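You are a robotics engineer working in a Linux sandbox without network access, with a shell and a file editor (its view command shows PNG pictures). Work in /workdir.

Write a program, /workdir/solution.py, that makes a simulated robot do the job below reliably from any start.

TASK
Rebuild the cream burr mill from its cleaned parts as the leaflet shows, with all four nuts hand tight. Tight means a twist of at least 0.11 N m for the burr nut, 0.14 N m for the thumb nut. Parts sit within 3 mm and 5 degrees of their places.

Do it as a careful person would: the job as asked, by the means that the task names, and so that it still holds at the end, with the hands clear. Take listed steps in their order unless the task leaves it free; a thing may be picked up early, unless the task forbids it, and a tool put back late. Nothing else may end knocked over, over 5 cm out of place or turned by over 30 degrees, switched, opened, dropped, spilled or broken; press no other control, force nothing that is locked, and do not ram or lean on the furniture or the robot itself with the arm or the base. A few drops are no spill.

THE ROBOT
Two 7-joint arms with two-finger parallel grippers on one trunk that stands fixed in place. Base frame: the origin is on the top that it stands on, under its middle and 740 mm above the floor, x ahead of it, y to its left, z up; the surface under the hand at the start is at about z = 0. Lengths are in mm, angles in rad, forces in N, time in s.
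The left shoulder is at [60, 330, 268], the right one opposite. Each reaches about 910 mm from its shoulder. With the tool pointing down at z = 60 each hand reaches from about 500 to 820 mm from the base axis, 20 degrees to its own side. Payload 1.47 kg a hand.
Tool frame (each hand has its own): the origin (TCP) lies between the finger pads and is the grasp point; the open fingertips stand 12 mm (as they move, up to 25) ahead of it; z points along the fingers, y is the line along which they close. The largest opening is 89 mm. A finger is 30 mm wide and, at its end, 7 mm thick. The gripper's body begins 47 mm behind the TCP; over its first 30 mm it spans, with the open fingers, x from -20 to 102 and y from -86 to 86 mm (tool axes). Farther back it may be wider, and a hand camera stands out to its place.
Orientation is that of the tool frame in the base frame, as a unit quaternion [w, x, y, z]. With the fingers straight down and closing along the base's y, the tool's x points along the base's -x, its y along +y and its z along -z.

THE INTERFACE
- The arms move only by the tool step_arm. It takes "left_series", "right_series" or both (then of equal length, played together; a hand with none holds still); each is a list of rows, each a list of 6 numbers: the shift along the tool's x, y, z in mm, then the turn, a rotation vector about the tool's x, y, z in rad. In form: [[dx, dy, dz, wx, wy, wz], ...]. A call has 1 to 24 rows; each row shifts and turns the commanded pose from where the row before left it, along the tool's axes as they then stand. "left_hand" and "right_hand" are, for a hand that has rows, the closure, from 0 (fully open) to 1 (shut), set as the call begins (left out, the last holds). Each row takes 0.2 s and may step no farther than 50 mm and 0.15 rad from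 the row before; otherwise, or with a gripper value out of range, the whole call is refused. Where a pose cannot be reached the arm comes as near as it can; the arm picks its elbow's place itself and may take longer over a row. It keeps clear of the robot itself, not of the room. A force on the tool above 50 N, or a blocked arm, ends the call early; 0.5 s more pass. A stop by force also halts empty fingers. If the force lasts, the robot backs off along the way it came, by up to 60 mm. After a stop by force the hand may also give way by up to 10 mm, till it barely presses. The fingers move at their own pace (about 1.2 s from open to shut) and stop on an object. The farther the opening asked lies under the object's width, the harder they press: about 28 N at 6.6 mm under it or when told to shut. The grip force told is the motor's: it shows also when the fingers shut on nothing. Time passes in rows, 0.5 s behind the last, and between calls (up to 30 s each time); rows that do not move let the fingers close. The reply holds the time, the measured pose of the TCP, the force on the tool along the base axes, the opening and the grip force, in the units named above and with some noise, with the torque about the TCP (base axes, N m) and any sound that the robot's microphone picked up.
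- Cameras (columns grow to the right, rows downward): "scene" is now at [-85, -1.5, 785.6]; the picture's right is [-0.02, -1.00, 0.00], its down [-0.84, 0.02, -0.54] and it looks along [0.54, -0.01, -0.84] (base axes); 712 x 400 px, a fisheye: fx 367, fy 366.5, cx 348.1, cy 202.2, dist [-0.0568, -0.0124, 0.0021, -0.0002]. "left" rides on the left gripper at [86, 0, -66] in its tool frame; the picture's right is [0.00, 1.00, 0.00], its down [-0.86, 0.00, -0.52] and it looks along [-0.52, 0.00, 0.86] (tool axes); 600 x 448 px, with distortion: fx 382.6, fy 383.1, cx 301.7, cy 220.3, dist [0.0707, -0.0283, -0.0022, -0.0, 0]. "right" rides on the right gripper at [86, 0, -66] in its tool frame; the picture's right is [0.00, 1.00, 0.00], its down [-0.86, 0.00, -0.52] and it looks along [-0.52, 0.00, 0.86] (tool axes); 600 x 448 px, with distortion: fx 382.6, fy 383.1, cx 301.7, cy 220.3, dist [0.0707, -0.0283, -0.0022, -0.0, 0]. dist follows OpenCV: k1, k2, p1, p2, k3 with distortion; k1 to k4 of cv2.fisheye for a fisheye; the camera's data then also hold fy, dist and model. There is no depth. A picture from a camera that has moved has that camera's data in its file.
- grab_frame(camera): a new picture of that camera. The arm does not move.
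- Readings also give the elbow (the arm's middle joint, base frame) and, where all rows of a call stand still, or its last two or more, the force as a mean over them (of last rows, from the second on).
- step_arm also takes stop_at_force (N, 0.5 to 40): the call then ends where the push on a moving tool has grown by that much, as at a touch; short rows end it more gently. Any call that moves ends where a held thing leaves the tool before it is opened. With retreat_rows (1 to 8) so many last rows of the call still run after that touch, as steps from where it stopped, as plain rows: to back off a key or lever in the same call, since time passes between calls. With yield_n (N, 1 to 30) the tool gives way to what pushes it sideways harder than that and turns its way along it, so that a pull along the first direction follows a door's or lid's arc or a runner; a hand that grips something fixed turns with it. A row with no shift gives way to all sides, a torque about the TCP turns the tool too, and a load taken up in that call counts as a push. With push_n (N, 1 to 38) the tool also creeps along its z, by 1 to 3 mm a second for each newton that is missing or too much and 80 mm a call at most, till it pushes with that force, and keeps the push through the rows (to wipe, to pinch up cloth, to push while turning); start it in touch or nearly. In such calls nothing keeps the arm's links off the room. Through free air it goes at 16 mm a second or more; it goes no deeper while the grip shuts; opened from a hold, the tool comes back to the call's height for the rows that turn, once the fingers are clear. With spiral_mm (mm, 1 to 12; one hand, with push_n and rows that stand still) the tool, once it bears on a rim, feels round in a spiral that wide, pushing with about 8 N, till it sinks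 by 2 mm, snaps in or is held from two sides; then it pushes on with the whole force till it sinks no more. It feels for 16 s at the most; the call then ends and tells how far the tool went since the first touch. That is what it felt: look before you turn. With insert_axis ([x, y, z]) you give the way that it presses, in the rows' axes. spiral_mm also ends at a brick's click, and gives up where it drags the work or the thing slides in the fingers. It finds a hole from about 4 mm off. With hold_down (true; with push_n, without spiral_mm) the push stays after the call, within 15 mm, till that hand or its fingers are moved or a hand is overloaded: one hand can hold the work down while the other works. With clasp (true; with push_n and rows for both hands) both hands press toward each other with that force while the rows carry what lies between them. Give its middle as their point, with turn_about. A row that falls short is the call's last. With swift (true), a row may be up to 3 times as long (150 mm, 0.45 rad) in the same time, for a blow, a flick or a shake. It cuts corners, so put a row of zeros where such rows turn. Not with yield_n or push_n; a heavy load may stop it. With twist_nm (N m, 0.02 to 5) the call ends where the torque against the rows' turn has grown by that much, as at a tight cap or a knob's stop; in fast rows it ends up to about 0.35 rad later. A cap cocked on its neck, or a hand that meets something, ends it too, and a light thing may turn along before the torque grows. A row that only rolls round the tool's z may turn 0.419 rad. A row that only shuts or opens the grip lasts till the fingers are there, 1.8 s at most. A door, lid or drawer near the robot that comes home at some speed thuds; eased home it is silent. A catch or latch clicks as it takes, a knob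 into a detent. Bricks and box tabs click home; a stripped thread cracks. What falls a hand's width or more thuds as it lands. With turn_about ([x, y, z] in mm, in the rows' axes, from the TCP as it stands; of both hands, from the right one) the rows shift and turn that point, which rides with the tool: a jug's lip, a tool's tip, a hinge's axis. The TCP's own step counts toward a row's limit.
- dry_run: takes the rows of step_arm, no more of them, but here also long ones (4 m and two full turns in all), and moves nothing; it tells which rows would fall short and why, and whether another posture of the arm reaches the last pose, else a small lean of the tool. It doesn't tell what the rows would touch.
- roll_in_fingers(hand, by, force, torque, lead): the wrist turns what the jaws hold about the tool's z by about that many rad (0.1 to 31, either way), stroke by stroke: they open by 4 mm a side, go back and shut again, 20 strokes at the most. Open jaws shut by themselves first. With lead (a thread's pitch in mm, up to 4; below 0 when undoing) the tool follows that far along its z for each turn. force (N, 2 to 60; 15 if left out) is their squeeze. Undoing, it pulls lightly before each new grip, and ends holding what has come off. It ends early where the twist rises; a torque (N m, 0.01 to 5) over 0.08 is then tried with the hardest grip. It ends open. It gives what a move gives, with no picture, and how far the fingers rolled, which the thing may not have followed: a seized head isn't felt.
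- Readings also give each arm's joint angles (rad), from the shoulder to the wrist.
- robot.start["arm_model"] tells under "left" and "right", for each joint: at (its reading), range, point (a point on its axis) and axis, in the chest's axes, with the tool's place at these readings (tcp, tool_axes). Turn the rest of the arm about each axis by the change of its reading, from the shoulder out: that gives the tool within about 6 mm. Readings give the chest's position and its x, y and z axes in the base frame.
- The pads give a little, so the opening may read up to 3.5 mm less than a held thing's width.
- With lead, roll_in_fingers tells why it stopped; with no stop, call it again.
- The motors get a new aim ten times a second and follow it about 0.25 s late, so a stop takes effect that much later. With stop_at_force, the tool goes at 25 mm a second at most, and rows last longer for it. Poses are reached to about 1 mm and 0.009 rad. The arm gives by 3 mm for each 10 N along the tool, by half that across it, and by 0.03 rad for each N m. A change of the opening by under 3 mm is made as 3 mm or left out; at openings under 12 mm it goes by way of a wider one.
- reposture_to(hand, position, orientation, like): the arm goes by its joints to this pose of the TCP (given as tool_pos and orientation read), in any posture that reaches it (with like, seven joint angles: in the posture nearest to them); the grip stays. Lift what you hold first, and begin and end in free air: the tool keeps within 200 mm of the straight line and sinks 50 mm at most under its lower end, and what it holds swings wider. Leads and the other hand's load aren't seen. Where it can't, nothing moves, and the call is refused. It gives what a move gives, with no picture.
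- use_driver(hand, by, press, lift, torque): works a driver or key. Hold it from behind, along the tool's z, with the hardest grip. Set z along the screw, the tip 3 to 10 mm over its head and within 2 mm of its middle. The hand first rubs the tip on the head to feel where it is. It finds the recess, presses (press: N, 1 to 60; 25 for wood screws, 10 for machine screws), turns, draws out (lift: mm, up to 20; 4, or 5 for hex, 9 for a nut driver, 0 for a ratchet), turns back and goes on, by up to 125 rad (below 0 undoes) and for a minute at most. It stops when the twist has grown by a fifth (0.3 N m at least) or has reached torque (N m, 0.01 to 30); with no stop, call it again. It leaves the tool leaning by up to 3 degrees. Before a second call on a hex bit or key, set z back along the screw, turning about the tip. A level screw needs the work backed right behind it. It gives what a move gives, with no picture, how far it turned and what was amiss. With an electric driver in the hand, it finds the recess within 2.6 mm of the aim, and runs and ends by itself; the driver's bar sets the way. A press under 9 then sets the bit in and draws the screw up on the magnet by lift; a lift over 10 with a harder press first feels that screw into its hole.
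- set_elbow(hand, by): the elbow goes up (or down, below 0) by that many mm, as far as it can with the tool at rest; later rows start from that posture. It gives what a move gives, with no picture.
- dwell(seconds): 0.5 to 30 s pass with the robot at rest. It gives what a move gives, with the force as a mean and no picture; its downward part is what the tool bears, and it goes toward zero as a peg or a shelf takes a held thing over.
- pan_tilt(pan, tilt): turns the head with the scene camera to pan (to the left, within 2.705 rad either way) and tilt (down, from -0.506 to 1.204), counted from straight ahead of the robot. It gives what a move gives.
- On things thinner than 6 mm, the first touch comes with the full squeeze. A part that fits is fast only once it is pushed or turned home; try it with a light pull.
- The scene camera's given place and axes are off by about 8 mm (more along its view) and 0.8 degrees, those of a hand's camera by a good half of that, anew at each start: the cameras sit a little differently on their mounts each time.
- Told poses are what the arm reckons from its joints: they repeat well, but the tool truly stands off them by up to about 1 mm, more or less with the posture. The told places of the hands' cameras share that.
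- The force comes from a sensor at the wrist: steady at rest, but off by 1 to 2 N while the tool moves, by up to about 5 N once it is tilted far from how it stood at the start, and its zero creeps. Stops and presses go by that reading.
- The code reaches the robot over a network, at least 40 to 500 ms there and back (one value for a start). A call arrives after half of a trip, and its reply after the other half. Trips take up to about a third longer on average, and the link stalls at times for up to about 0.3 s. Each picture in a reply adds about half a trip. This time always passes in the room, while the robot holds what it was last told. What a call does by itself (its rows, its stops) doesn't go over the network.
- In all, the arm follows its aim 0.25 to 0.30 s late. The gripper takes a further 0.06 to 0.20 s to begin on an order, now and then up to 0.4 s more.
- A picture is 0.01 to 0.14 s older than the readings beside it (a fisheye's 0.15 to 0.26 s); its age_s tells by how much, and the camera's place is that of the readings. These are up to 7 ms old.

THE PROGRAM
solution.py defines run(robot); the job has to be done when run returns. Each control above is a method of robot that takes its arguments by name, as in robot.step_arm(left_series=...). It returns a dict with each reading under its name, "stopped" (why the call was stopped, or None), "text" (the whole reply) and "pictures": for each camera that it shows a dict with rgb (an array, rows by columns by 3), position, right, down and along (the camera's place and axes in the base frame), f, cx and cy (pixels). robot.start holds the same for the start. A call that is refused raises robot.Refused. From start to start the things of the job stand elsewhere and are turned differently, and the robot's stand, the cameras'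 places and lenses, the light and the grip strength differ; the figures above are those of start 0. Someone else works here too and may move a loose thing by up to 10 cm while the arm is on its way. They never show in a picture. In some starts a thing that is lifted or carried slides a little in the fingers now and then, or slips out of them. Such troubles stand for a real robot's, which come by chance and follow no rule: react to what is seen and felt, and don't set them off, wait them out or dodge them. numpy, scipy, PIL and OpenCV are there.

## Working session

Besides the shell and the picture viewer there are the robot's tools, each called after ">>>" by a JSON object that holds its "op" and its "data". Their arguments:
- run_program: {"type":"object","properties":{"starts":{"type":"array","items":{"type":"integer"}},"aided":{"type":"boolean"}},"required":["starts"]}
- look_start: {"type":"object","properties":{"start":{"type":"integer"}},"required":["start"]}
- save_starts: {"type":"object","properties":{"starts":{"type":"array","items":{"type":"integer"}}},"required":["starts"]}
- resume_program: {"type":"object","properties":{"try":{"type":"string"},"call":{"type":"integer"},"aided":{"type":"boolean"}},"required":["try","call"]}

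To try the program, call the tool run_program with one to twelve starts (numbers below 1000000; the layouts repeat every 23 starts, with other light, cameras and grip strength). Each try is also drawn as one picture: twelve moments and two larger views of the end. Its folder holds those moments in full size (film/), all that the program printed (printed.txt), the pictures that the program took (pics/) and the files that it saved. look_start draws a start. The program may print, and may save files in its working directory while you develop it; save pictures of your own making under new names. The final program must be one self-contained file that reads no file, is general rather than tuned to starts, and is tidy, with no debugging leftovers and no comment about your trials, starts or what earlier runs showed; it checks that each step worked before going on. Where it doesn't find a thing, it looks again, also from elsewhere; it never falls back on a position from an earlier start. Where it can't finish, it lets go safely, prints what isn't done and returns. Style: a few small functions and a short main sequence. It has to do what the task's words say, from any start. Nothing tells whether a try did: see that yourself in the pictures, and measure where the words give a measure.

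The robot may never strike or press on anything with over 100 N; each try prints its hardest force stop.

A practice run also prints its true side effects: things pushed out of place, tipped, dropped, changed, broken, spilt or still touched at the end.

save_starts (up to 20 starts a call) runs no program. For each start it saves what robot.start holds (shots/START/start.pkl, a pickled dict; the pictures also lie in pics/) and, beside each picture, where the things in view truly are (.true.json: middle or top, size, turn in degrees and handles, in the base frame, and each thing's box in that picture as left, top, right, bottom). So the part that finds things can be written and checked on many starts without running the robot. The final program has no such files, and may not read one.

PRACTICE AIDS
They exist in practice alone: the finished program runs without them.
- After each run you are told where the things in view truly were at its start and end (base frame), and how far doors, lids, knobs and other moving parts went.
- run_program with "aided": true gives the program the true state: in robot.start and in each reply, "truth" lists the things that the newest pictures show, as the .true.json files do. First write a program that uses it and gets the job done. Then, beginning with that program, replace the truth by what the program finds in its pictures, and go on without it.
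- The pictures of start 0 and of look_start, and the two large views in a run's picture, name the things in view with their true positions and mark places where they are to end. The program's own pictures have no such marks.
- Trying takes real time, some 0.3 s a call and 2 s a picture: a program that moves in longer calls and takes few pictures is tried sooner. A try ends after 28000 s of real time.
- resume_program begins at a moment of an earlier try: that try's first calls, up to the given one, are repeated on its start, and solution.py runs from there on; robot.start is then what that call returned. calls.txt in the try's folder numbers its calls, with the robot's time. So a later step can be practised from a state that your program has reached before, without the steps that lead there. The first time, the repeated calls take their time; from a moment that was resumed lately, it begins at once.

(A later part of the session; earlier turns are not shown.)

```bash
cd /workdir && ls && wc -l src/*
```

```text
__pycache__
all.py
arm0.py
ba2.pkl
build.sh
db.pkl
db.py
e1.py
e2.py
e3.py
e4.py
e5.py
e6.py
explib.py
f1.py
geo.py
kin0.py
lay.py
lib.py
m1.py
m2.py
m3.py
mech.py
mk.sh
mkx.py
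mont.py
p1.py
p2.py
pano.py
pics
pv.py
r1.py
r2.py
rooms.pkl
runs
shots
sim.py
solution.py
src
start0
t1.py
t2.py
t3.py
t4.py
t5.py
t6.py
v
x1.py
x2.py
y1.py
y2.py
y3.py
   55 src/a_head.py
  124 src/b_arm.py
  167 src/c_parts.py
  140 src/d_pic.py
  118 src/e_room.py
  122 src/f_bot.py
   90 src/g_match.py
   54 src/h_survey.py
  870 total
```

```bash
cd /workdir && cat src/a_head.py src/b_arm.py src/c_parts.py
```

```text
"""Rebuilds the burr mill from its parts, in the leaflet's order.

Lengths are in mm, angles in rad, forces in N.  The mill's own frame has its
origin on the table under the shaft, and its front (cup and chute) toward -y.
"""
from dataclasses import dataclass, field, replace
from functools import cached_property

import cv2
import numpy as np
from scipy.optimize import least_squares
from scipy.spatial.distance import cdist
from scipy.spatial.transform import Rotation

PI = np.pi
UP = np.array([0.0, 0.0, 1.0])
HANDS = ("left", "right")


class Trouble(Exception):
    """A step did not work; the caller may try it another way."""


class Refusal(Trouble):
    """The robot did not take a call."""


def wrap(angle):
    return (angle + PI) % (2 * PI) - PI


def unit(v):
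    return v / (np.linalg.norm(v, axis=-1, keepdims=True) + 1e-12)


def turn(axis, angle):
    """Rotation matrices about the x (0), y (1) or z (2) axis."""
    i, j = (axis + 1) % 3, (axis + 2) % 3
    m = np.zeros(np.shape(angle) + (3, 3))
    m[..., axis, axis] = 1
    m[..., i, i] = m[..., j, j] = np.cos(angle)
    m[..., j, i] = np.sin(angle)
    m[..., i, j] = -np.sin(angle)
    return m


def apply(m, v):
    return (m @ np.asarray(v, float)[..., None])[..., 0]


def downward(yaw, pitch=0.0):
    """Tool axes with the fingers down and the camera on the side opposite to yaw."""
    return turn(2, yaw) @ turn(1, -pitch) @ np.diag([-1.0, 1.0, -1.0])


# ---------------------------------------------------------------- the arms' geometry
# Given for the right arm with all joints at zero, from its shoulder; the left one is its mirror image.

SHOULDER = {"left": np.array([60.0, 330.0, 268.0]), "right": np.array([60.0, -330.0, 268.0])}
MIRROR = {"left": np.array([1.0, -1.0, 1.0]), "right": np.ones(3)}
ELBOW, WRIST, TCP = np.array([[52.5, 0, 293], [-25, 0, 635.5], [-101, 0, 882.3]])
JOINT_AT = [np.zeros(3)] * 3 + [ELBOW, WRIST, WRIST, TCP]
TOOL_AXES = np.diag([-1.0, -1.0, 1.0])
LOWEST = np.array([-3.054, -2.024, -3.054, -0.052, -3.054, -1.658, -3.054])
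HIGHEST = np.array([3.054, 2.059, 3.054, 3.159, 3.054, 3.106, 3.054])
LINK_CAPSULES = [  # link, one end, other end, radius
    (0, (0, 0, -250), (0, 0, -10), 49), (1, (0, 30, 0), (0, 60, 0), 47),
    (2, (0, 76, -8), (0, 76, 122), 48), (2, (0, 35, 122), (0, -8, 122), 48), (2, (0, 0, 155), (0, 0, 190), 46),
    (3, (15, 15, 220), (52, 30, 293), 46), (3, (52, -5, 293), (52, -70, 293), 45),
    (4, (30, -75, 320), (-25, -75, 385), 42), (4, (-25, -35, 385), (-25, 0, 385), 44),
    (4, (-25, 0, 420), (-25, 0, 500), 44), (5, (-25, -20, 530), (-25, -55, 570), 34),
    (5, (-25, -55, 605), (-25, -55, 640), 36), (6, (-25, -20, 635), (-25, 5, 635), 39),
    (6, (-63, 0, 642), (-101, 0, 630), 41), (6, (-101, 0, 660), (-101, 0, 720), 42)]
HAND_CAPSULES = [  # in the tool frame: body, motor box, camera and its stalk
    ((3, 18, -130), (3, 18, -66), 36), ((3, -18, -130), (3, -18, -66), 36), ((-42, 0, -104), (-42, 0, -84), 22),
    ((45, 0, -114), (70, 0, -94), 13), ((93, 0, -75), (93, 0, -75), 23)]
POST_CAPSULES = [((0, 0, 10), (0, 0, 25), 53), ((-35, 0, 62), (35, 0, 62), 30), ((5, 0, 110), (-170, 0, 730), 22),
                 ((-150, 0, 790), (-150, 0, 790), 110)] + [((-98, y, 92), (64, y, 92), 14) for y in (-18, 0, 18)]


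def beads(a, b, radius):
    """A capsule as a row of balls (x, y, z, radius)."""
    count = int(np.ceil(np.linalg.norm(np.subtract(a, b)) / (0.85 * radius))) + 1
    return np.c_[np.linspace(a, b, count), np.full(count, radius)]


def fingertip(gap):
    """How far the fingertips stand ahead of the TCP at this opening."""
    return np.sqrt(55.0 ** 2 - (gap / 2 - 9) ** 2) - 31.0


def body(gap, load=None):
    """The arm as balls: their link, their place with all joints at zero, and their radius."""
    tip, hand = fingertip(gap), [beads(*c) for c in HAND_CAPSULES]
    for side in (-1, 1):
        hand += [beads((x, side * (gap / 2 + 5), tip - 9), (x, side * (gap / 2 + 8), -20), 10) for x in (-8, 8)]
        hand.append(beads((0, side * (gap / 2 + 15), -35), (0, side * (gap / 2 + 24), -60), 20))
    hand = np.vstack(hand + ([] if load is None else [load]))
    hand[:, :3] = TCP + hand[:, :3] @ TOOL_AXES
    balls = np.vstack([np.insert(beads(*c[1:]), 0, c[0], 1) for c in LINK_CAPSULES] + [np.insert(hand, 0, 7, 1)])
    return balls[:, 0].astype(int), balls[:, 1:4], balls[:, 4]


def link_frames(q):
    """Rotation and shift of links 0 to 7 for the postures q (n by 7)."""
    rot, shift = [np.tile(np.eye(3), (len(q), 1, 1))], [np.zeros((len(q), 3))]
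    for i, point in enumerate(JOINT_AT):
        rot.append(rot[-1] @ turn(2 - i % 2, q[:, i]))
        shift.append(shift[-1] + apply(rot[-2] - rot[-1], point))
    return np.stack(rot, 1), np.stack(shift, 1)


def place_balls(hand, q, links, points):
    rot, shift = link_frames(q)
    return (apply(rot[:, links], points) + shift[:, links]) * MIRROR[hand] + SHOULDER[hand]


def tool_pose(hand, q):
    rot, shift = (x[0, 7] for x in link_frames(q[None]))
    m = MIRROR[hand]
    return (rot @ TCP + shift) * m + SHOULDER[hand], rot @ TOOL_AXES * np.outer(m, m)


SWINGS = np.r_[0, np.outer([0.05, 0.1, 0.17, 0.25, 0.35, 0.5, 0.7], [1, -1]).ravel()]


def postures(hand, position, axes):
    """Joint angles (poses, ways, 7) for tool poses; nan where a way has no solution.

    The spare freedom is the wrist's swing out of the arm's upright plane; with it fixed the rest is closed form.
    """
    m = MIRROR[hand]
    p = ((position - SHOULDER[hand]) * m).reshape(-1, 1, 3)
    r7 = (axes * np.outer(m, m) @ TOOL_AXES).reshape(-1, 1, 3, 3)
    across = apply(np.swapaxes(r7, -1, -2), np.cross(UP, p))
    q7 = wrap(np.arctan2(across[..., 0], across[..., 1]) + SWINGS)
    r6 = r7 @ turn(2, -q7)
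    wrist = p + apply(r6, WRIST - TCP)
    fore = WRIST - ELBOW
    a, b, u = np.linalg.norm(ELBOW), np.linalg.norm(fore), unit(wrist)
    ways = []
    with np.errstate(invalid="ignore", divide="ignore"):
        q4 = np.arccos(ELBOW @ fore / a / b) + np.arccos(((wrist ** 2).sum(-1) - a * a - b * b) / (2 * a * b))
        bend = turn(1, q4)
        w = unit(ELBOW + apply(bend, fore))
        cos_fore, cos_pin = (bend[..., 2] * w).sum(-1), (r6[..., 1] * u).sum(-1)
        n, pin = unit(bend[..., 2] - cos_fore[..., None] * w), unit(r6[..., 1] - cos_pin[..., None] * u)
        swivel = np.arccos(-cos_fore * cos_pin / np.sqrt((1 - cos_fore ** 2) * (1 - cos_pin ** 2)))[..., None]
        for side in (1, -1):
            v = np.cos(swivel) * pin + side * np.sin(swivel) * np.cross(u, pin)
            r3 = np.stack([u, v, np.cross(u, v)], -1) @ np.stack([w, n, np.cross(w, n)], -2)
            rest = np.swapaxes(r3 @ bend, -1, -2) @ r6
            q5 = np.arctan2(-rest[..., 0, 1], rest[..., 1, 1])
            q6 = wrap(np.arctan2(-rest[..., 2, 0], rest[..., 2, 2]) - 0.7) + 0.7
            q3 = np.arctan2(r3[..., 2, 1], -r3[..., 2, 0])
            for q3 in (wrap(2 * q3) / 2, wrap(wrap(2 * q3) / 2 + PI)):
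                r2 = r3 @ turn(2, -q3)
                q1, q2 = np.arctan2(-r2[..., 0, 1], r2[..., 1, 1]), np.arctan2(-r2[..., 2, 0], r2[..., 2, 2])
                ways.append(np.stack([q1, q2, q3, q4, q5, q6, q7], -1))
    return np.concatenate(ways, 1)


def joint_room(q):
    """The least distance of any joint from its stops."""
    return np.nan_to_num(np.minimum(q - LOWEST, HIGHEST - q).min(-1), nan=-1.0)


def wrist_out(q):
    """How far the wrist stands from the base's axis."""
    rot, shift = link_frames(np.nan_to_num(q.reshape(-1, 7)))
    return np.linalg.norm((rot[:, 4] @ WRIST + shift[:, 4])[:, :2], axis=1).reshape(q.shape[:-1])


def ordinary(q):
    """Whether postures have the elbow up and the wrist bent the usual way; in others the robot picks its own."""
    return ((joint_room(q) > 0.05) & (np.abs(q[..., 2]) < 0.9) & (np.abs(q[..., 4]) < 0.8)
            & (q[..., 1] > -1.2) & (q[..., 5] > 0.25) & (wrist_out(q) > 100))


# ---------------------------------------------------------------- the parts and their places

@dataclass(frozen=True)
class Prism:
    """A rectangle with round corners (without half sizes, a circle) drawn up from low to high."""
    radius: float
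    low: float
    high: float
    hole: float = 0.0
    at: tuple = (0.0, 0.0)
    half: tuple = (0.0, 0.0)
    taper: float = 0.0  # by how much the radius is less at the top
    tilt: float = 0.0  # about the x axis

    def contains(self, points, skin=0.3):
        x, y, z = np.moveaxis(points @ turn(0, self.tilt) - (*self.at, 0), -1, 0)
        out = np.hypot(np.maximum(np.abs(x) - self.half[0], 0), np.maximum(np.abs(y) - self.half[1], 0))
        radius = self.radius - self.taper * (z - self.low) / (self.high - self.low)
        return ((z > self.low + skin) & (z < self.high - skin) & (out < radius - skin)
                & (out > (self.hole + skin if self.hole else -1)))

    def outline(self, radius, z, spacing):
        """Evenly spaced points round it at a height, and the outline's direction at each."""
        angle = np.repeat(np.arange(4) * PI / 2, 13) + np.tile(np.linspace(1e-3, PI / 2 - 1e-3, 13), 4)
        normal = np.c_[np.cos(angle), np.sin(angle)][np.r_[:52, 0]]
        ring = np.c_[np.sign(normal) * self.half + radius * normal + self.at, normal]
        length = np.r_[0, np.cumsum(np.linalg.norm(np.diff(ring[:, :2], axis=0), axis=1))]
        marks = np.linspace(0, length[-1], max(12, int(length[-1] / spacing)), endpoint=False)
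        x, y, nx, ny = (np.interp(marks, length, column) for column in ring.T)
        return np.c_[x, y, np.full_like(x, z)], np.c_[-ny, nx, np.zeros_like(x)]

    def edges(self, eye, spacing):
        """Points and directions of its rims, and of its sides where the eye's rays graze them."""
        rims = [(self.radius, self.low), (self.radius - self.taper, self.high)]
        rims += [(self.hole, self.low), (self.hole, self.high)] * bool(self.hole)
        edges = [self.outline(radius, z, spacing) for radius, z in rims]
        foot, along = self.outline(self.radius, self.low, self.radius / 6)
        rise = UP * (self.high - self.low) - self.taper * np.cross(along, UP)
        facing = ((eye @ turn(0, self.tilt) - foot) * np.cross(along, rise)).sum(1) > 0
        steps = np.linspace(0, 1, int((self.high - self.low) / spacing) + 2)[1:-1, None]
        for k in np.nonzero(facing != np.roll(facing, 1))[0]:
            edges.append((foot[k] + steps * rise[k], 0 * steps + unit(rise[k])))
        return [np.vstack(x) @ turn(0, self.tilt).T for x in zip(*edges)]


def slab(half_x, near, far, low, high, corner=0.5, tilt=0.0):
    return Prism(corner, low, high, 0, (0, (near + far) / 2), (half_x - corner, (far - near) / 2 - corner), 0, tilt)


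@dataclass(frozen=True, eq=False)
class Kind:
    """A part's shape, and where the fingers take it: how far apart, and with their tips how high over its foot."""
    name: str
    radius: float
    height: float
    prisms: list
    width: float = 0.0
    tips: float = 0.0
    alike: int = 24  # the number of its turns that are as good as each other


STUD_ANGLES = np.radians([90, 210, 330])
STUDS = [(44 * np.cos(a), 44 * np.sin(a)) for a in STUD_ANGLES]
MILL = Kind("mill", 62, 171, [
    slab(61.8, -130.1, 63.5, 0, 12.6, 16.3), slab(55.65, -55.7, 57.6, 12.6, 124.6, 13.9),
    Prism(30.35, 124.6, 140.2, 27.4), Prism(4, 124.6, 171), *(Prism(3, 124.6, 158, at=at) for at in STUDS),
    Prism(31, 12.6, 17.8, 28.5, (0, -93.5))], alike=1)
LEAFLET = Kind("leaflet", 210, 265, [slab(210, -96, 97, 0, 3), slab(210, -88, -84, 43, 338, tilt=-0.47)], alike=1)
CUP = Kind("dosing cup", 27, 52, [Prism(27, 0, 2), Prism(27, 2, 52, 25)], 54, 36)
CHUTE = Kind("chute", 27, 34, [slab(16, 20, 23, 0, 34), slab(11, 8, 20, 10, 30), slab(11, -18, 18, 3, 22, tilt=0.5)],
             22, 12, alike=1)
SWEEPER = Kind("sweeper wheel", 24.5, 14, [Prism(24.5, 0, 3, 4.3), Prism(9, 3, 14, 4.3)], 17.5, 8.5)
CONE = Kind("cone burr", 16, 20, [Prism(16, 0, 4, 4.3), Prism(16, 4, 20, 4.3, taper=6.5)], 32, 1.8)
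BURR_NUT = Kind("burr nut", 10.5, 17, [Prism(10.5, 0, 17, 4)], 20.7, 6)
SPACER = Kind("spacer", 7, 16, [Prism(7, 0, 16, 3.7)], 13, 5)
CARRIER = Kind("burr carrier", 53, 16, [
    Prism(32, 0, 6, 20), Prism(29, 6, 16, 25), *(Prism(9, 0, 6, 3.5, at) for at in STUDS)], 58, 7.5, alike=3)
THUMB_NUT = Kind("thumb nut", 11, 25, [Prism(8, 0, 13, 2.7), Prism(11, 13, 25, 2.7)], 22, 17)
RING_BURR = Kind("ring burr", 24.3, 22, [Prism(24.3, 0, 11, 17), Prism(24.3, 11, 22, 21)], 49, 14.5)
TUBE = Kind("bean tube", 29, 70, [Prism(29, 0, 10, 25.5), Prism(29, 10, 70, 25.5)], 57.5, 40)
STOPPER = Kind("stopper", 29, 30, [Prism(24.5, 0, 8), Prism(29, 8, 16), Prism(10, 16, 30)], 20, 19)


def block(middle, yaw, half, top, corner=0.0):
    """Something that stands on the table: a rectangle with round corners, up to a height."""
    return [*middle[:2], yaw, half[0] - corner, half[1] - corner, corner, top]


@dataclass(eq=False)
class Thing:
    """A thing in the room; its place is the middle of its foot."""
    kind: Kind
    place: np.ndarray
    axes: np.ndarray = field(default_factory=lambda: np.eye(3))

    @property
    def yaw(self):
        return np.arctan2(self.axes[1, 0], self.axes[0, 0])

    @property
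    def middle(self):
        return self.at((0, 0, self.kind.height / 2))

    def moved(self, by):
        """A copy, shifted along and turned about its own axes."""
        return Thing(self.kind, self.at(by[:3]), self.axes @ Rotation.from_rotvec(by[3:]).as_matrix())

    def at(self, points):
        return self.place + np.asarray(points, float) @ self.axes.T

    def hides(self, points, eye):
        """Whether it stands between these points and the eye."""
        points, eye = (points - self.place) @ self.axes, (eye - self.place) @ self.axes
        steps = np.geomspace(0.5, 2.5 * max(self.kind.radius, self.kind.height), 40)[:, None, None]
        rays = points + steps * unit(eye - points)
        return np.any([prism.contains(rays) for prism in self.kind.prisms], (0, 1))

    def edges(self, eye):
        """Points and directions, in its own frame, of the edges that show from the eye."""
        spacing = 1.5 + self.kind.radius / 25
        edges = [prism.edges((eye - self.place) @ self.axes, spacing) for prism in self.kind.prisms]
        points, along = (np.vstack(x) for x in zip(*edges))
        shown = ~self.hides(self.at(points), eye)
        return points[shown], along[shown]

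    def blocks(self):
        if self.kind is MILL:
            return [block(self.at((0, -33, 0)), self.yaw, (62, 97), 18, 16),
                    block(self.at((0, -3, 0)), self.yaw, (56, 61), 125, 14), block(self.place, 0, (47, 47), 171, 47)]
        if self.kind is LEAFLET:
            return [block(self.at((0, (y + 97) / 2, 0)), self.yaw, (210, (97 - y) / 2), min(265, 2 * (y + 112)))
                    for y in range(-96, 30, 16)]
        radius = self.kind.radius
        return [block(self.place, 0, (radius, radius), self.place[2] + self.kind.height, radius)]


@dataclass(frozen=True)
class Step:
    """A part's seat in the mill's frame, and the ways to hold it there: (tool's yaw, part's offset along the tool's x)."""
    kind: Kind
    seat: tuple
    ways: tuple
    entry: float  # the height of its foot where it meets what guides it


ANY_WAY = tuple((yaw, 0.0) for yaw in np.arange(24) * PI / 12)


def toward(angles, offset):
    """Ways with the fingers closing across these directions and shifted along them."""
    return tuple(way for a in angles for way in ((a, offset), (a + PI, -offset)))


STEPS = [
    Step(CUP, (0, -93.5, 14.0), tuple((PI / 2 + a, 0.0) for a in (0, -0.2, 0.2)), 18),
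    Step(CHUTE, (0, -79.5, 68.0), ((PI / 2, -3.5),), 100),
    Step(SWEEPER, (0, 0, 124.6), ANY_WAY, 171),
    Step(CONE, (0, 0, 138.6), ANY_WAY, 171),
    Step(BURR_NUT, (0, 0, 158.6), ANY_WAY, 171),
    *(Step(SPACER, (*stud, 124.6), toward([a], 4.5), 158) for stud, a in zip(STUDS, STUD_ANGLES)),
    Step(CARRIER, (0, 0, 140.6), toward(STUD_ANGLES, 3.0), 158),
    *(Step(THUMB_NUT, (*stud, 146.6), toward([a], 0.0), 158) for stud, a in zip(STUDS, STUD_ANGLES)),
    Step(RING_BURR, (0, 0, 144.0), toward(STUD_ANGLES, 7.5), 176),
    Step(TUBE, (0, 0, 156.6), ANY_WAY, 176),
    Step(STOPPER, (0, 0, 218.6), ANY_WAY, 227)]
```

```bash
cd /workdir && cat src/d_pic.py src/e_room.py
```

```text
# ---------------------------------------------------------------- pictures

class Picture:
    """A camera picture with its lens and place; mount corrects the told place (shift, rotation vector)."""

    def __init__(self, data, mount):
        self.data, self.mount, self.rgb = data, mount, data["rgb"]
        self.blind = np.zeros(self.rgb.shape[:2], bool)  # where something stands in the way
        self.soft = cv2.GaussianBlur(self.rgb.astype(np.float32), (0, 0), 0.8)
        u, _, v = np.linalg.svd(np.array([data["right"], data["down"], data["along"]]).T)
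        self.told_axes, self.told_place = u @ v, np.array(data["position"], float)

    def camera(self, mount=None):
        mount = self.mount if mount is None else mount
        return (self.told_place + self.told_axes @ mount[:3],
                self.told_axes @ Rotation.from_rotvec(mount[3:]).as_matrix())

    def project(self, points, mount=None):
        """Pixel positions of base-frame points; far outside the picture for those not ahead of the lens."""
        place, axes = self.camera(mount)
        x, y, z = np.moveaxis((points - place) @ axes, -1, 0)
        k, r = self.data["dist"], np.hypot(x, y) + 1e-9
        angle = np.arctan2(r, z)
        if self.data["model"] == "fisheye":
            scale = angle * np.polyval([k[3], k[2], k[1], k[0], 1], angle ** 2) / r
            x, y = (np.where(angle < 1.2, v * scale, -10.0) for v in (x, y))
        else:
            x, y = (v / np.maximum(z, r / 10) for v in (x, y))
            r2 = np.minimum(x * x + y * y, 1.3)
            scale = np.polyval([k[4], k[1], k[0], 1], r2)
            x, y = (x * scale + 2 * k[2] * x * y + k[3] * (r2 + 2 * x * x),
                    y * scale + 2 * k[3] * x * y + k[2] * (r2 + 2 * y * y))
        return np.stack([x * self.data["f"] + self.data["cx"], y * self.data["fy"] + self.data["cy"]], -1)

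    def onto_level(self, uv, z):
        """The points of a level plane that a hand camera shows at these pixel positions."""
        lens = np.array([[self.data["f"], 0, self.data["cx"]], [0, self.data["fy"], self.data["cy"]], [0, 0, 1]])
        flat = cv2.undistortPoints(np.reshape(uv, (-1, 1, 2)).astype(float), lens, np.array(self.data["dist"]))
        place, axes = self.camera()
        rays = np.insert(flat.reshape(np.shape(uv)), 2, 1, -1) @ axes.T
        return place + rays * (z - place[2]) / np.minimum(rays[..., 2:], -1e-3)

    @cached_property
    def slopes(self):
        """The colours' squared gradient: its size, and its two parts at twice its angle."""
        x, y = (cv2.Sobel(self.soft, -1, *order) / 8 for order in ((1, 0), (0, 1)))
        return np.stack([x * x + y * y, x * x - y * y, 2 * x * y], -1).sum(2)

    @cached_property
    def faint(self):
        """The squared gradient that grain and soft shadows may have."""
        return 9 * np.median(self.slopes[..., 0]) + (0.022 * (self.soft.mean(-1) + 25)) ** 2

    @cached_property
    def ridges(self):
        """The slopes, scaled to about 1 on a sharp edge and falling off fast beside it."""
        return self.slopes[..., 1:] / (cv2.dilate(self.slopes[..., 0], np.ones((3, 3))) + self.faint)[..., None]

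    def covered(self, things, rim=0):
        """Where these things show in the picture."""
        mask, eye = np.zeros(self.rgb.shape[:2], np.uint8), self.camera()[0]
        for thing in things:
            for prism in thing.kind.prisms:
                uv = self.project(thing.at(prism.edges((eye - thing.place) @ thing.axes, 2 + prism.radius / 4)[0]))
                cv2.fillConvexPoly(mask, cv2.convexHull(np.round(uv).astype(np.int32)), 1)
        return grown(mask, rim)

    def inside(self, uv, border=2):
        return ((uv > border) & (uv < np.array(self.rgb.shape[1::-1]) - 1 - border)).all(-1)

    def shows(self, uv):
        x, y = np.moveaxis(np.clip(np.round(uv), 0, np.array(self.rgb.shape[1::-1]) - 1).astype(int), -1, 0)
        return self.inside(uv) & ~self.blind[y, x]

    def sample(self, uv, image=None):
        """The image at pixel positions given as a 2-D array of them."""
        return cv2.remap(self.soft if image is None else image, uv.astype(np.float32), None, cv2.INTER_LINEAR,
                         borderMode=cv2.BORDER_REPLICATE)


def level_grid(middle, half, step, z=0.0):
    """Points of a square on a level plane; the first index runs along x."""
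    ticks = np.arange(-half, half + step / 2, step)
    x, y = np.meshgrid(middle[0] + ticks, middle[1] + ticks, indexing="ij")
    return np.stack([x, y, np.full_like(x, z)], -1)


def opened(mask, size):
    return cv2.morphologyEx(mask.astype(np.uint8), cv2.MORPH_OPEN, np.ones((size, size), np.uint8)) > 0


def grown(mask, rim):
    return cv2.dilate(mask.astype(np.uint8), cv2.getStructuringElement(cv2.MORPH_ELLIPSE, (2 * rim + 1,) * 2)) > 0


def patches(mask):
    """The connected patches of a mask, largest first."""
    count, labels, stats, _ = cv2.connectedComponentsWithStats(mask.astype(np.uint8), connectivity=4)
    return [labels == i for i in 1 + np.argsort(-stats[1:, cv2.CC_STAT_AREA])]


def enclosing_box(points):
    """Middle, turn and half sizes of the smallest rectangle round the points, its long side first."""
    middle, size, degrees = cv2.minAreaRect(np.ascontiguousarray(points[:, :2], np.float32))
    return np.array(middle), np.radians(degrees) + (PI / 2 if size[0] < size[1] else 0), np.sort(size)[::-1] / 2


def tint(rgb):
    """Blueness and greenness: what is left of a colour without its brightness."""
    red, green, blue = np.moveaxis(np.log(rgb + 8.0), -1, 0)
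    return np.stack([blue - red, green - (red + blue) / 2], -1)


def table_tint(tints):
    """The tint of the table, the bluest of the large things in view."""
    return np.median(tints[tints[:, 0] >= np.percentile(tints[:, 0], 60)], 0)


def mostly(pictures, masks, grid):
    """The grid points that lie in the mask in most of the pictures that show them."""
    votes = np.zeros(grid.shape[:2])
    for picture, mask in zip(pictures, masks):
        uv = picture.project(grid)
        votes += picture.inside(uv) * (picture.sample(uv, mask.astype(np.float32)) - 0.5)
    return votes > 0


def find_table(pictures):
    """The table's middle, turn and half sizes, and points of the dark floor that shows round it."""
    top, floor = level_grid((200, 0), 1400, 10), level_grid((0, 0), 1600, 20, -740.0)
    tints, lights = [tint(p.soft) for p in pictures], [p.soft.max(-1) for p in pictures]
    ahead = [p.project(level_grid((220, 0), 200, 10)) for p in pictures]
    colour = table_tint(np.vstack([p.sample(uv, t)[p.inside(uv)] for p, uv, t in zip(pictures, ahead, tints)]))
    blue = [(np.abs(t - colour) < (0.11, 0.045)).all(-1) & (v > 30) & (v < 235) for t, v in zip(tints, lights)]
    pieces = patches(opened(mostly(pictures, blue, top), 4))
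    table = top[np.any([p for p in pieces if p.sum() > 0.15 * pieces[0].sum()], 0)]
    dark = mostly(pictures, [v < 0.25 * np.percentile(v, 90) for v in lights], floor)
    return *enclosing_box(table), floor[opened(dark, 15) & patches(dark)[0]]


# ---------------------------------------------------------------- the room and the ways through it

def block_distance(points, blocks):
    x, y, yaw, half_x, half_y, corner, top = np.array(blocks, float).reshape(-1, 7).T
    dx, dy = points[..., 0, None] - x, points[..., 1, None] - y
    along = np.abs(dx * np.cos(yaw) + dy * np.sin(yaw)) - half_x
    across = np.abs(dy * np.cos(yaw) - dx * np.sin(yaw)) - half_y
    beside = np.hypot(np.maximum(along, 0), np.maximum(across, 0)) - corner
    return np.hypot(np.maximum(beside, 0), np.maximum(points[..., 2, None] - top, 0)).min(-1, initial=1e3)


class Room:
    """The table, with a wall on each side where no floor shows.  Beside it all below TALL counts as taken."""
    TALL = 300.0

    def __init__(self, pictures):
        middle, self.yaw, self.half, floor = find_table(pictures)
        self.middle = np.r_[middle, 0]
        self.unknown = 270.0  # things up to this height may stand anywhere until they have been found
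        bases, floor = self.local(np.array(list(SHOULDER.values()))), self.local(floor)
        self.low, self.high = (
            sign * np.where((sign * floor > self.half + 500).sum(0) > 100, self.half + 400,
                            np.maximum(self.half - 10, (sign * bases).max(0) + 215)) for sign in (-1, 1))

    def local(self, points):
        return ((points - self.middle) @ turn(2, self.yaw))[..., :2]

    def inside_edge(self, points):
        return (self.half - np.abs(self.local(points))).min(-1)

    def inside_walls(self, points):
        return np.minimum(self.local(points) - self.low, self.high - self.local(points)).min(-1)


@dataclass
class Space:
    """Tells how far an arm in given postures keeps from the room, the things in it and the robot."""
    hand: str
    shape: tuple
    room: Room
    robot_balls: np.ndarray
    blocks: list
    arm_blocks: list = field(default_factory=list)  # these only the arm has to avoid, not the hand

    def clearance(self, q, hand_low=False):
        links, points, radius = self.shape
        balls = place_balls(self.hand, q, links, points)
        out, links, radius = balls[:, links >= 2], links[links >= 2], radius[links >= 2]
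        height = out[..., 2]
        robot = cdist(out.reshape(-1, 3), self.robot_balls[:, :3]) - self.robot_balls[:, 3]
        gaps = [self.room.inside_walls(out), robot.min(-1).reshape(height.shape), block_distance(out, self.blocks),
                np.where(links < 7, block_distance(out, self.arm_blocks), 1e3),
                np.where(links > 2, np.maximum(self.room.inside_edge(out) + 90, height - Room.TALL), 1e3),
                np.where((links == 2) | (links == 7) & hand_low, 1e3, height - self.room.unknown)]
        return np.minimum((np.min(gaps, 0) - radius).min(1), self.self_clearance(balls))

    def self_clearance(self, balls):
        links, _, radius = self.shape
        apart = links[:, None] - links[None]
        i, j = np.nonzero((apart >= 4) | (apart == 3) & (links[:, None] == 7))
        return (np.linalg.norm(balls[:, i] - balls[:, j], axis=-1) - radius[i] - radius[j]).min(1) + 8

    def is_free(self, a, b, margin):
        """Whether the straight way between two postures keeps the margin; near its ends, as much as they do."""
        length = joint_distance(a, b)
        for count in (7, 3 + int(length / 0.04)):
            steps = np.linspace(0, 1, count)
            way = a + steps[:, None] * (b - a)
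            clear = np.minimum(self.clearance(way), wrist_out(way) - 50)
            needed = np.minimum(clear[0] + 60 * length * steps, clear[-1] + 60 * length * (1 - steps)) - 3
            if (clear < np.minimum(needed, margin)).any():
                return False
        return True

    def detours(self, start, goal, rng, tilt, margin):
        """Free postures to go by, the nearest first; without tilt the hand points as it does at the ends."""
        via = start + rng.random((600, 1)) * (goal - start)
        via[::3, 0], via[1::3, 0] = start[0], goal[0]
        shift = rng.normal(size=(600, 3)) * rng.uniform(0.1, 1.0, (600, 1)) * (0.4, 1.0, 1.0)
        via[:, [0, 1, 3]] += shift
        via[:, 5] -= shift[:, 1] + shift[:, 2]
        via += tilt * (0.5 * rng.normal(size=via.shape) * (1, 1, 0.3, 1, 0.3, 1, 1)
                       + rng.random((600, 1)) * (REST - via) * (0, 1, 1, 1, 1, 1, 0))
        via = via[ordinary(via)]
        via = rng.permutation(via[self.clearance(via) > margin + 5])[:120]
        return via[np.argsort(joint_distance(start, via) + joint_distance(via, goal))]

    def route(self, start, goal, rng, margin=25.0):
        """Postures from start to goal with free straight ways between them."""
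        if self.is_free(start, goal, margin):
            return [start, goal]
        trees = [[start]], [[goal]]
        for tilt in (0.0, 0.0, 0.3, 0.6, 1.0, 1.0, 1.0):
            for q in self.detours(start, goal, rng, tilt, margin):
                ways = []
                for tree in trees:
                    tried = tree[:1] + sorted(tree[1:], key=lambda way: joint_distance(way[-1], q))[:2]
                    ways.append(next((way for way in tried if self.is_free(way[-1], q, margin)), None))
                    if ways[-1]:
                        tree.append(ways[-1] + [q])
                if all(ways):
                    return self.shortened(ways[0] + [q] + ways[1][::-1], margin)
        raise Trouble("no free way for the arm")

    def shortened(self, path, margin):
        if len(path) < 3:
            return path
        far = next(k for k in range(len(path) - 1, 0, -1) if k == 1 or self.is_free(path[0], path[k], margin))
        return path[:1] + self.shortened(path[far:], margin)


REST = np.array([0.0, -0.45, 0.0, 1.1, 0.0, 0.6, 0.0])  # raised over its base, out of the other arm's way


def joint_distance(a, b):
    return np.linalg.norm((a - b) * (1.0, 1.0, 0.8, 0.8, 0.5, 0.5, 0.2), axis=-1)
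```

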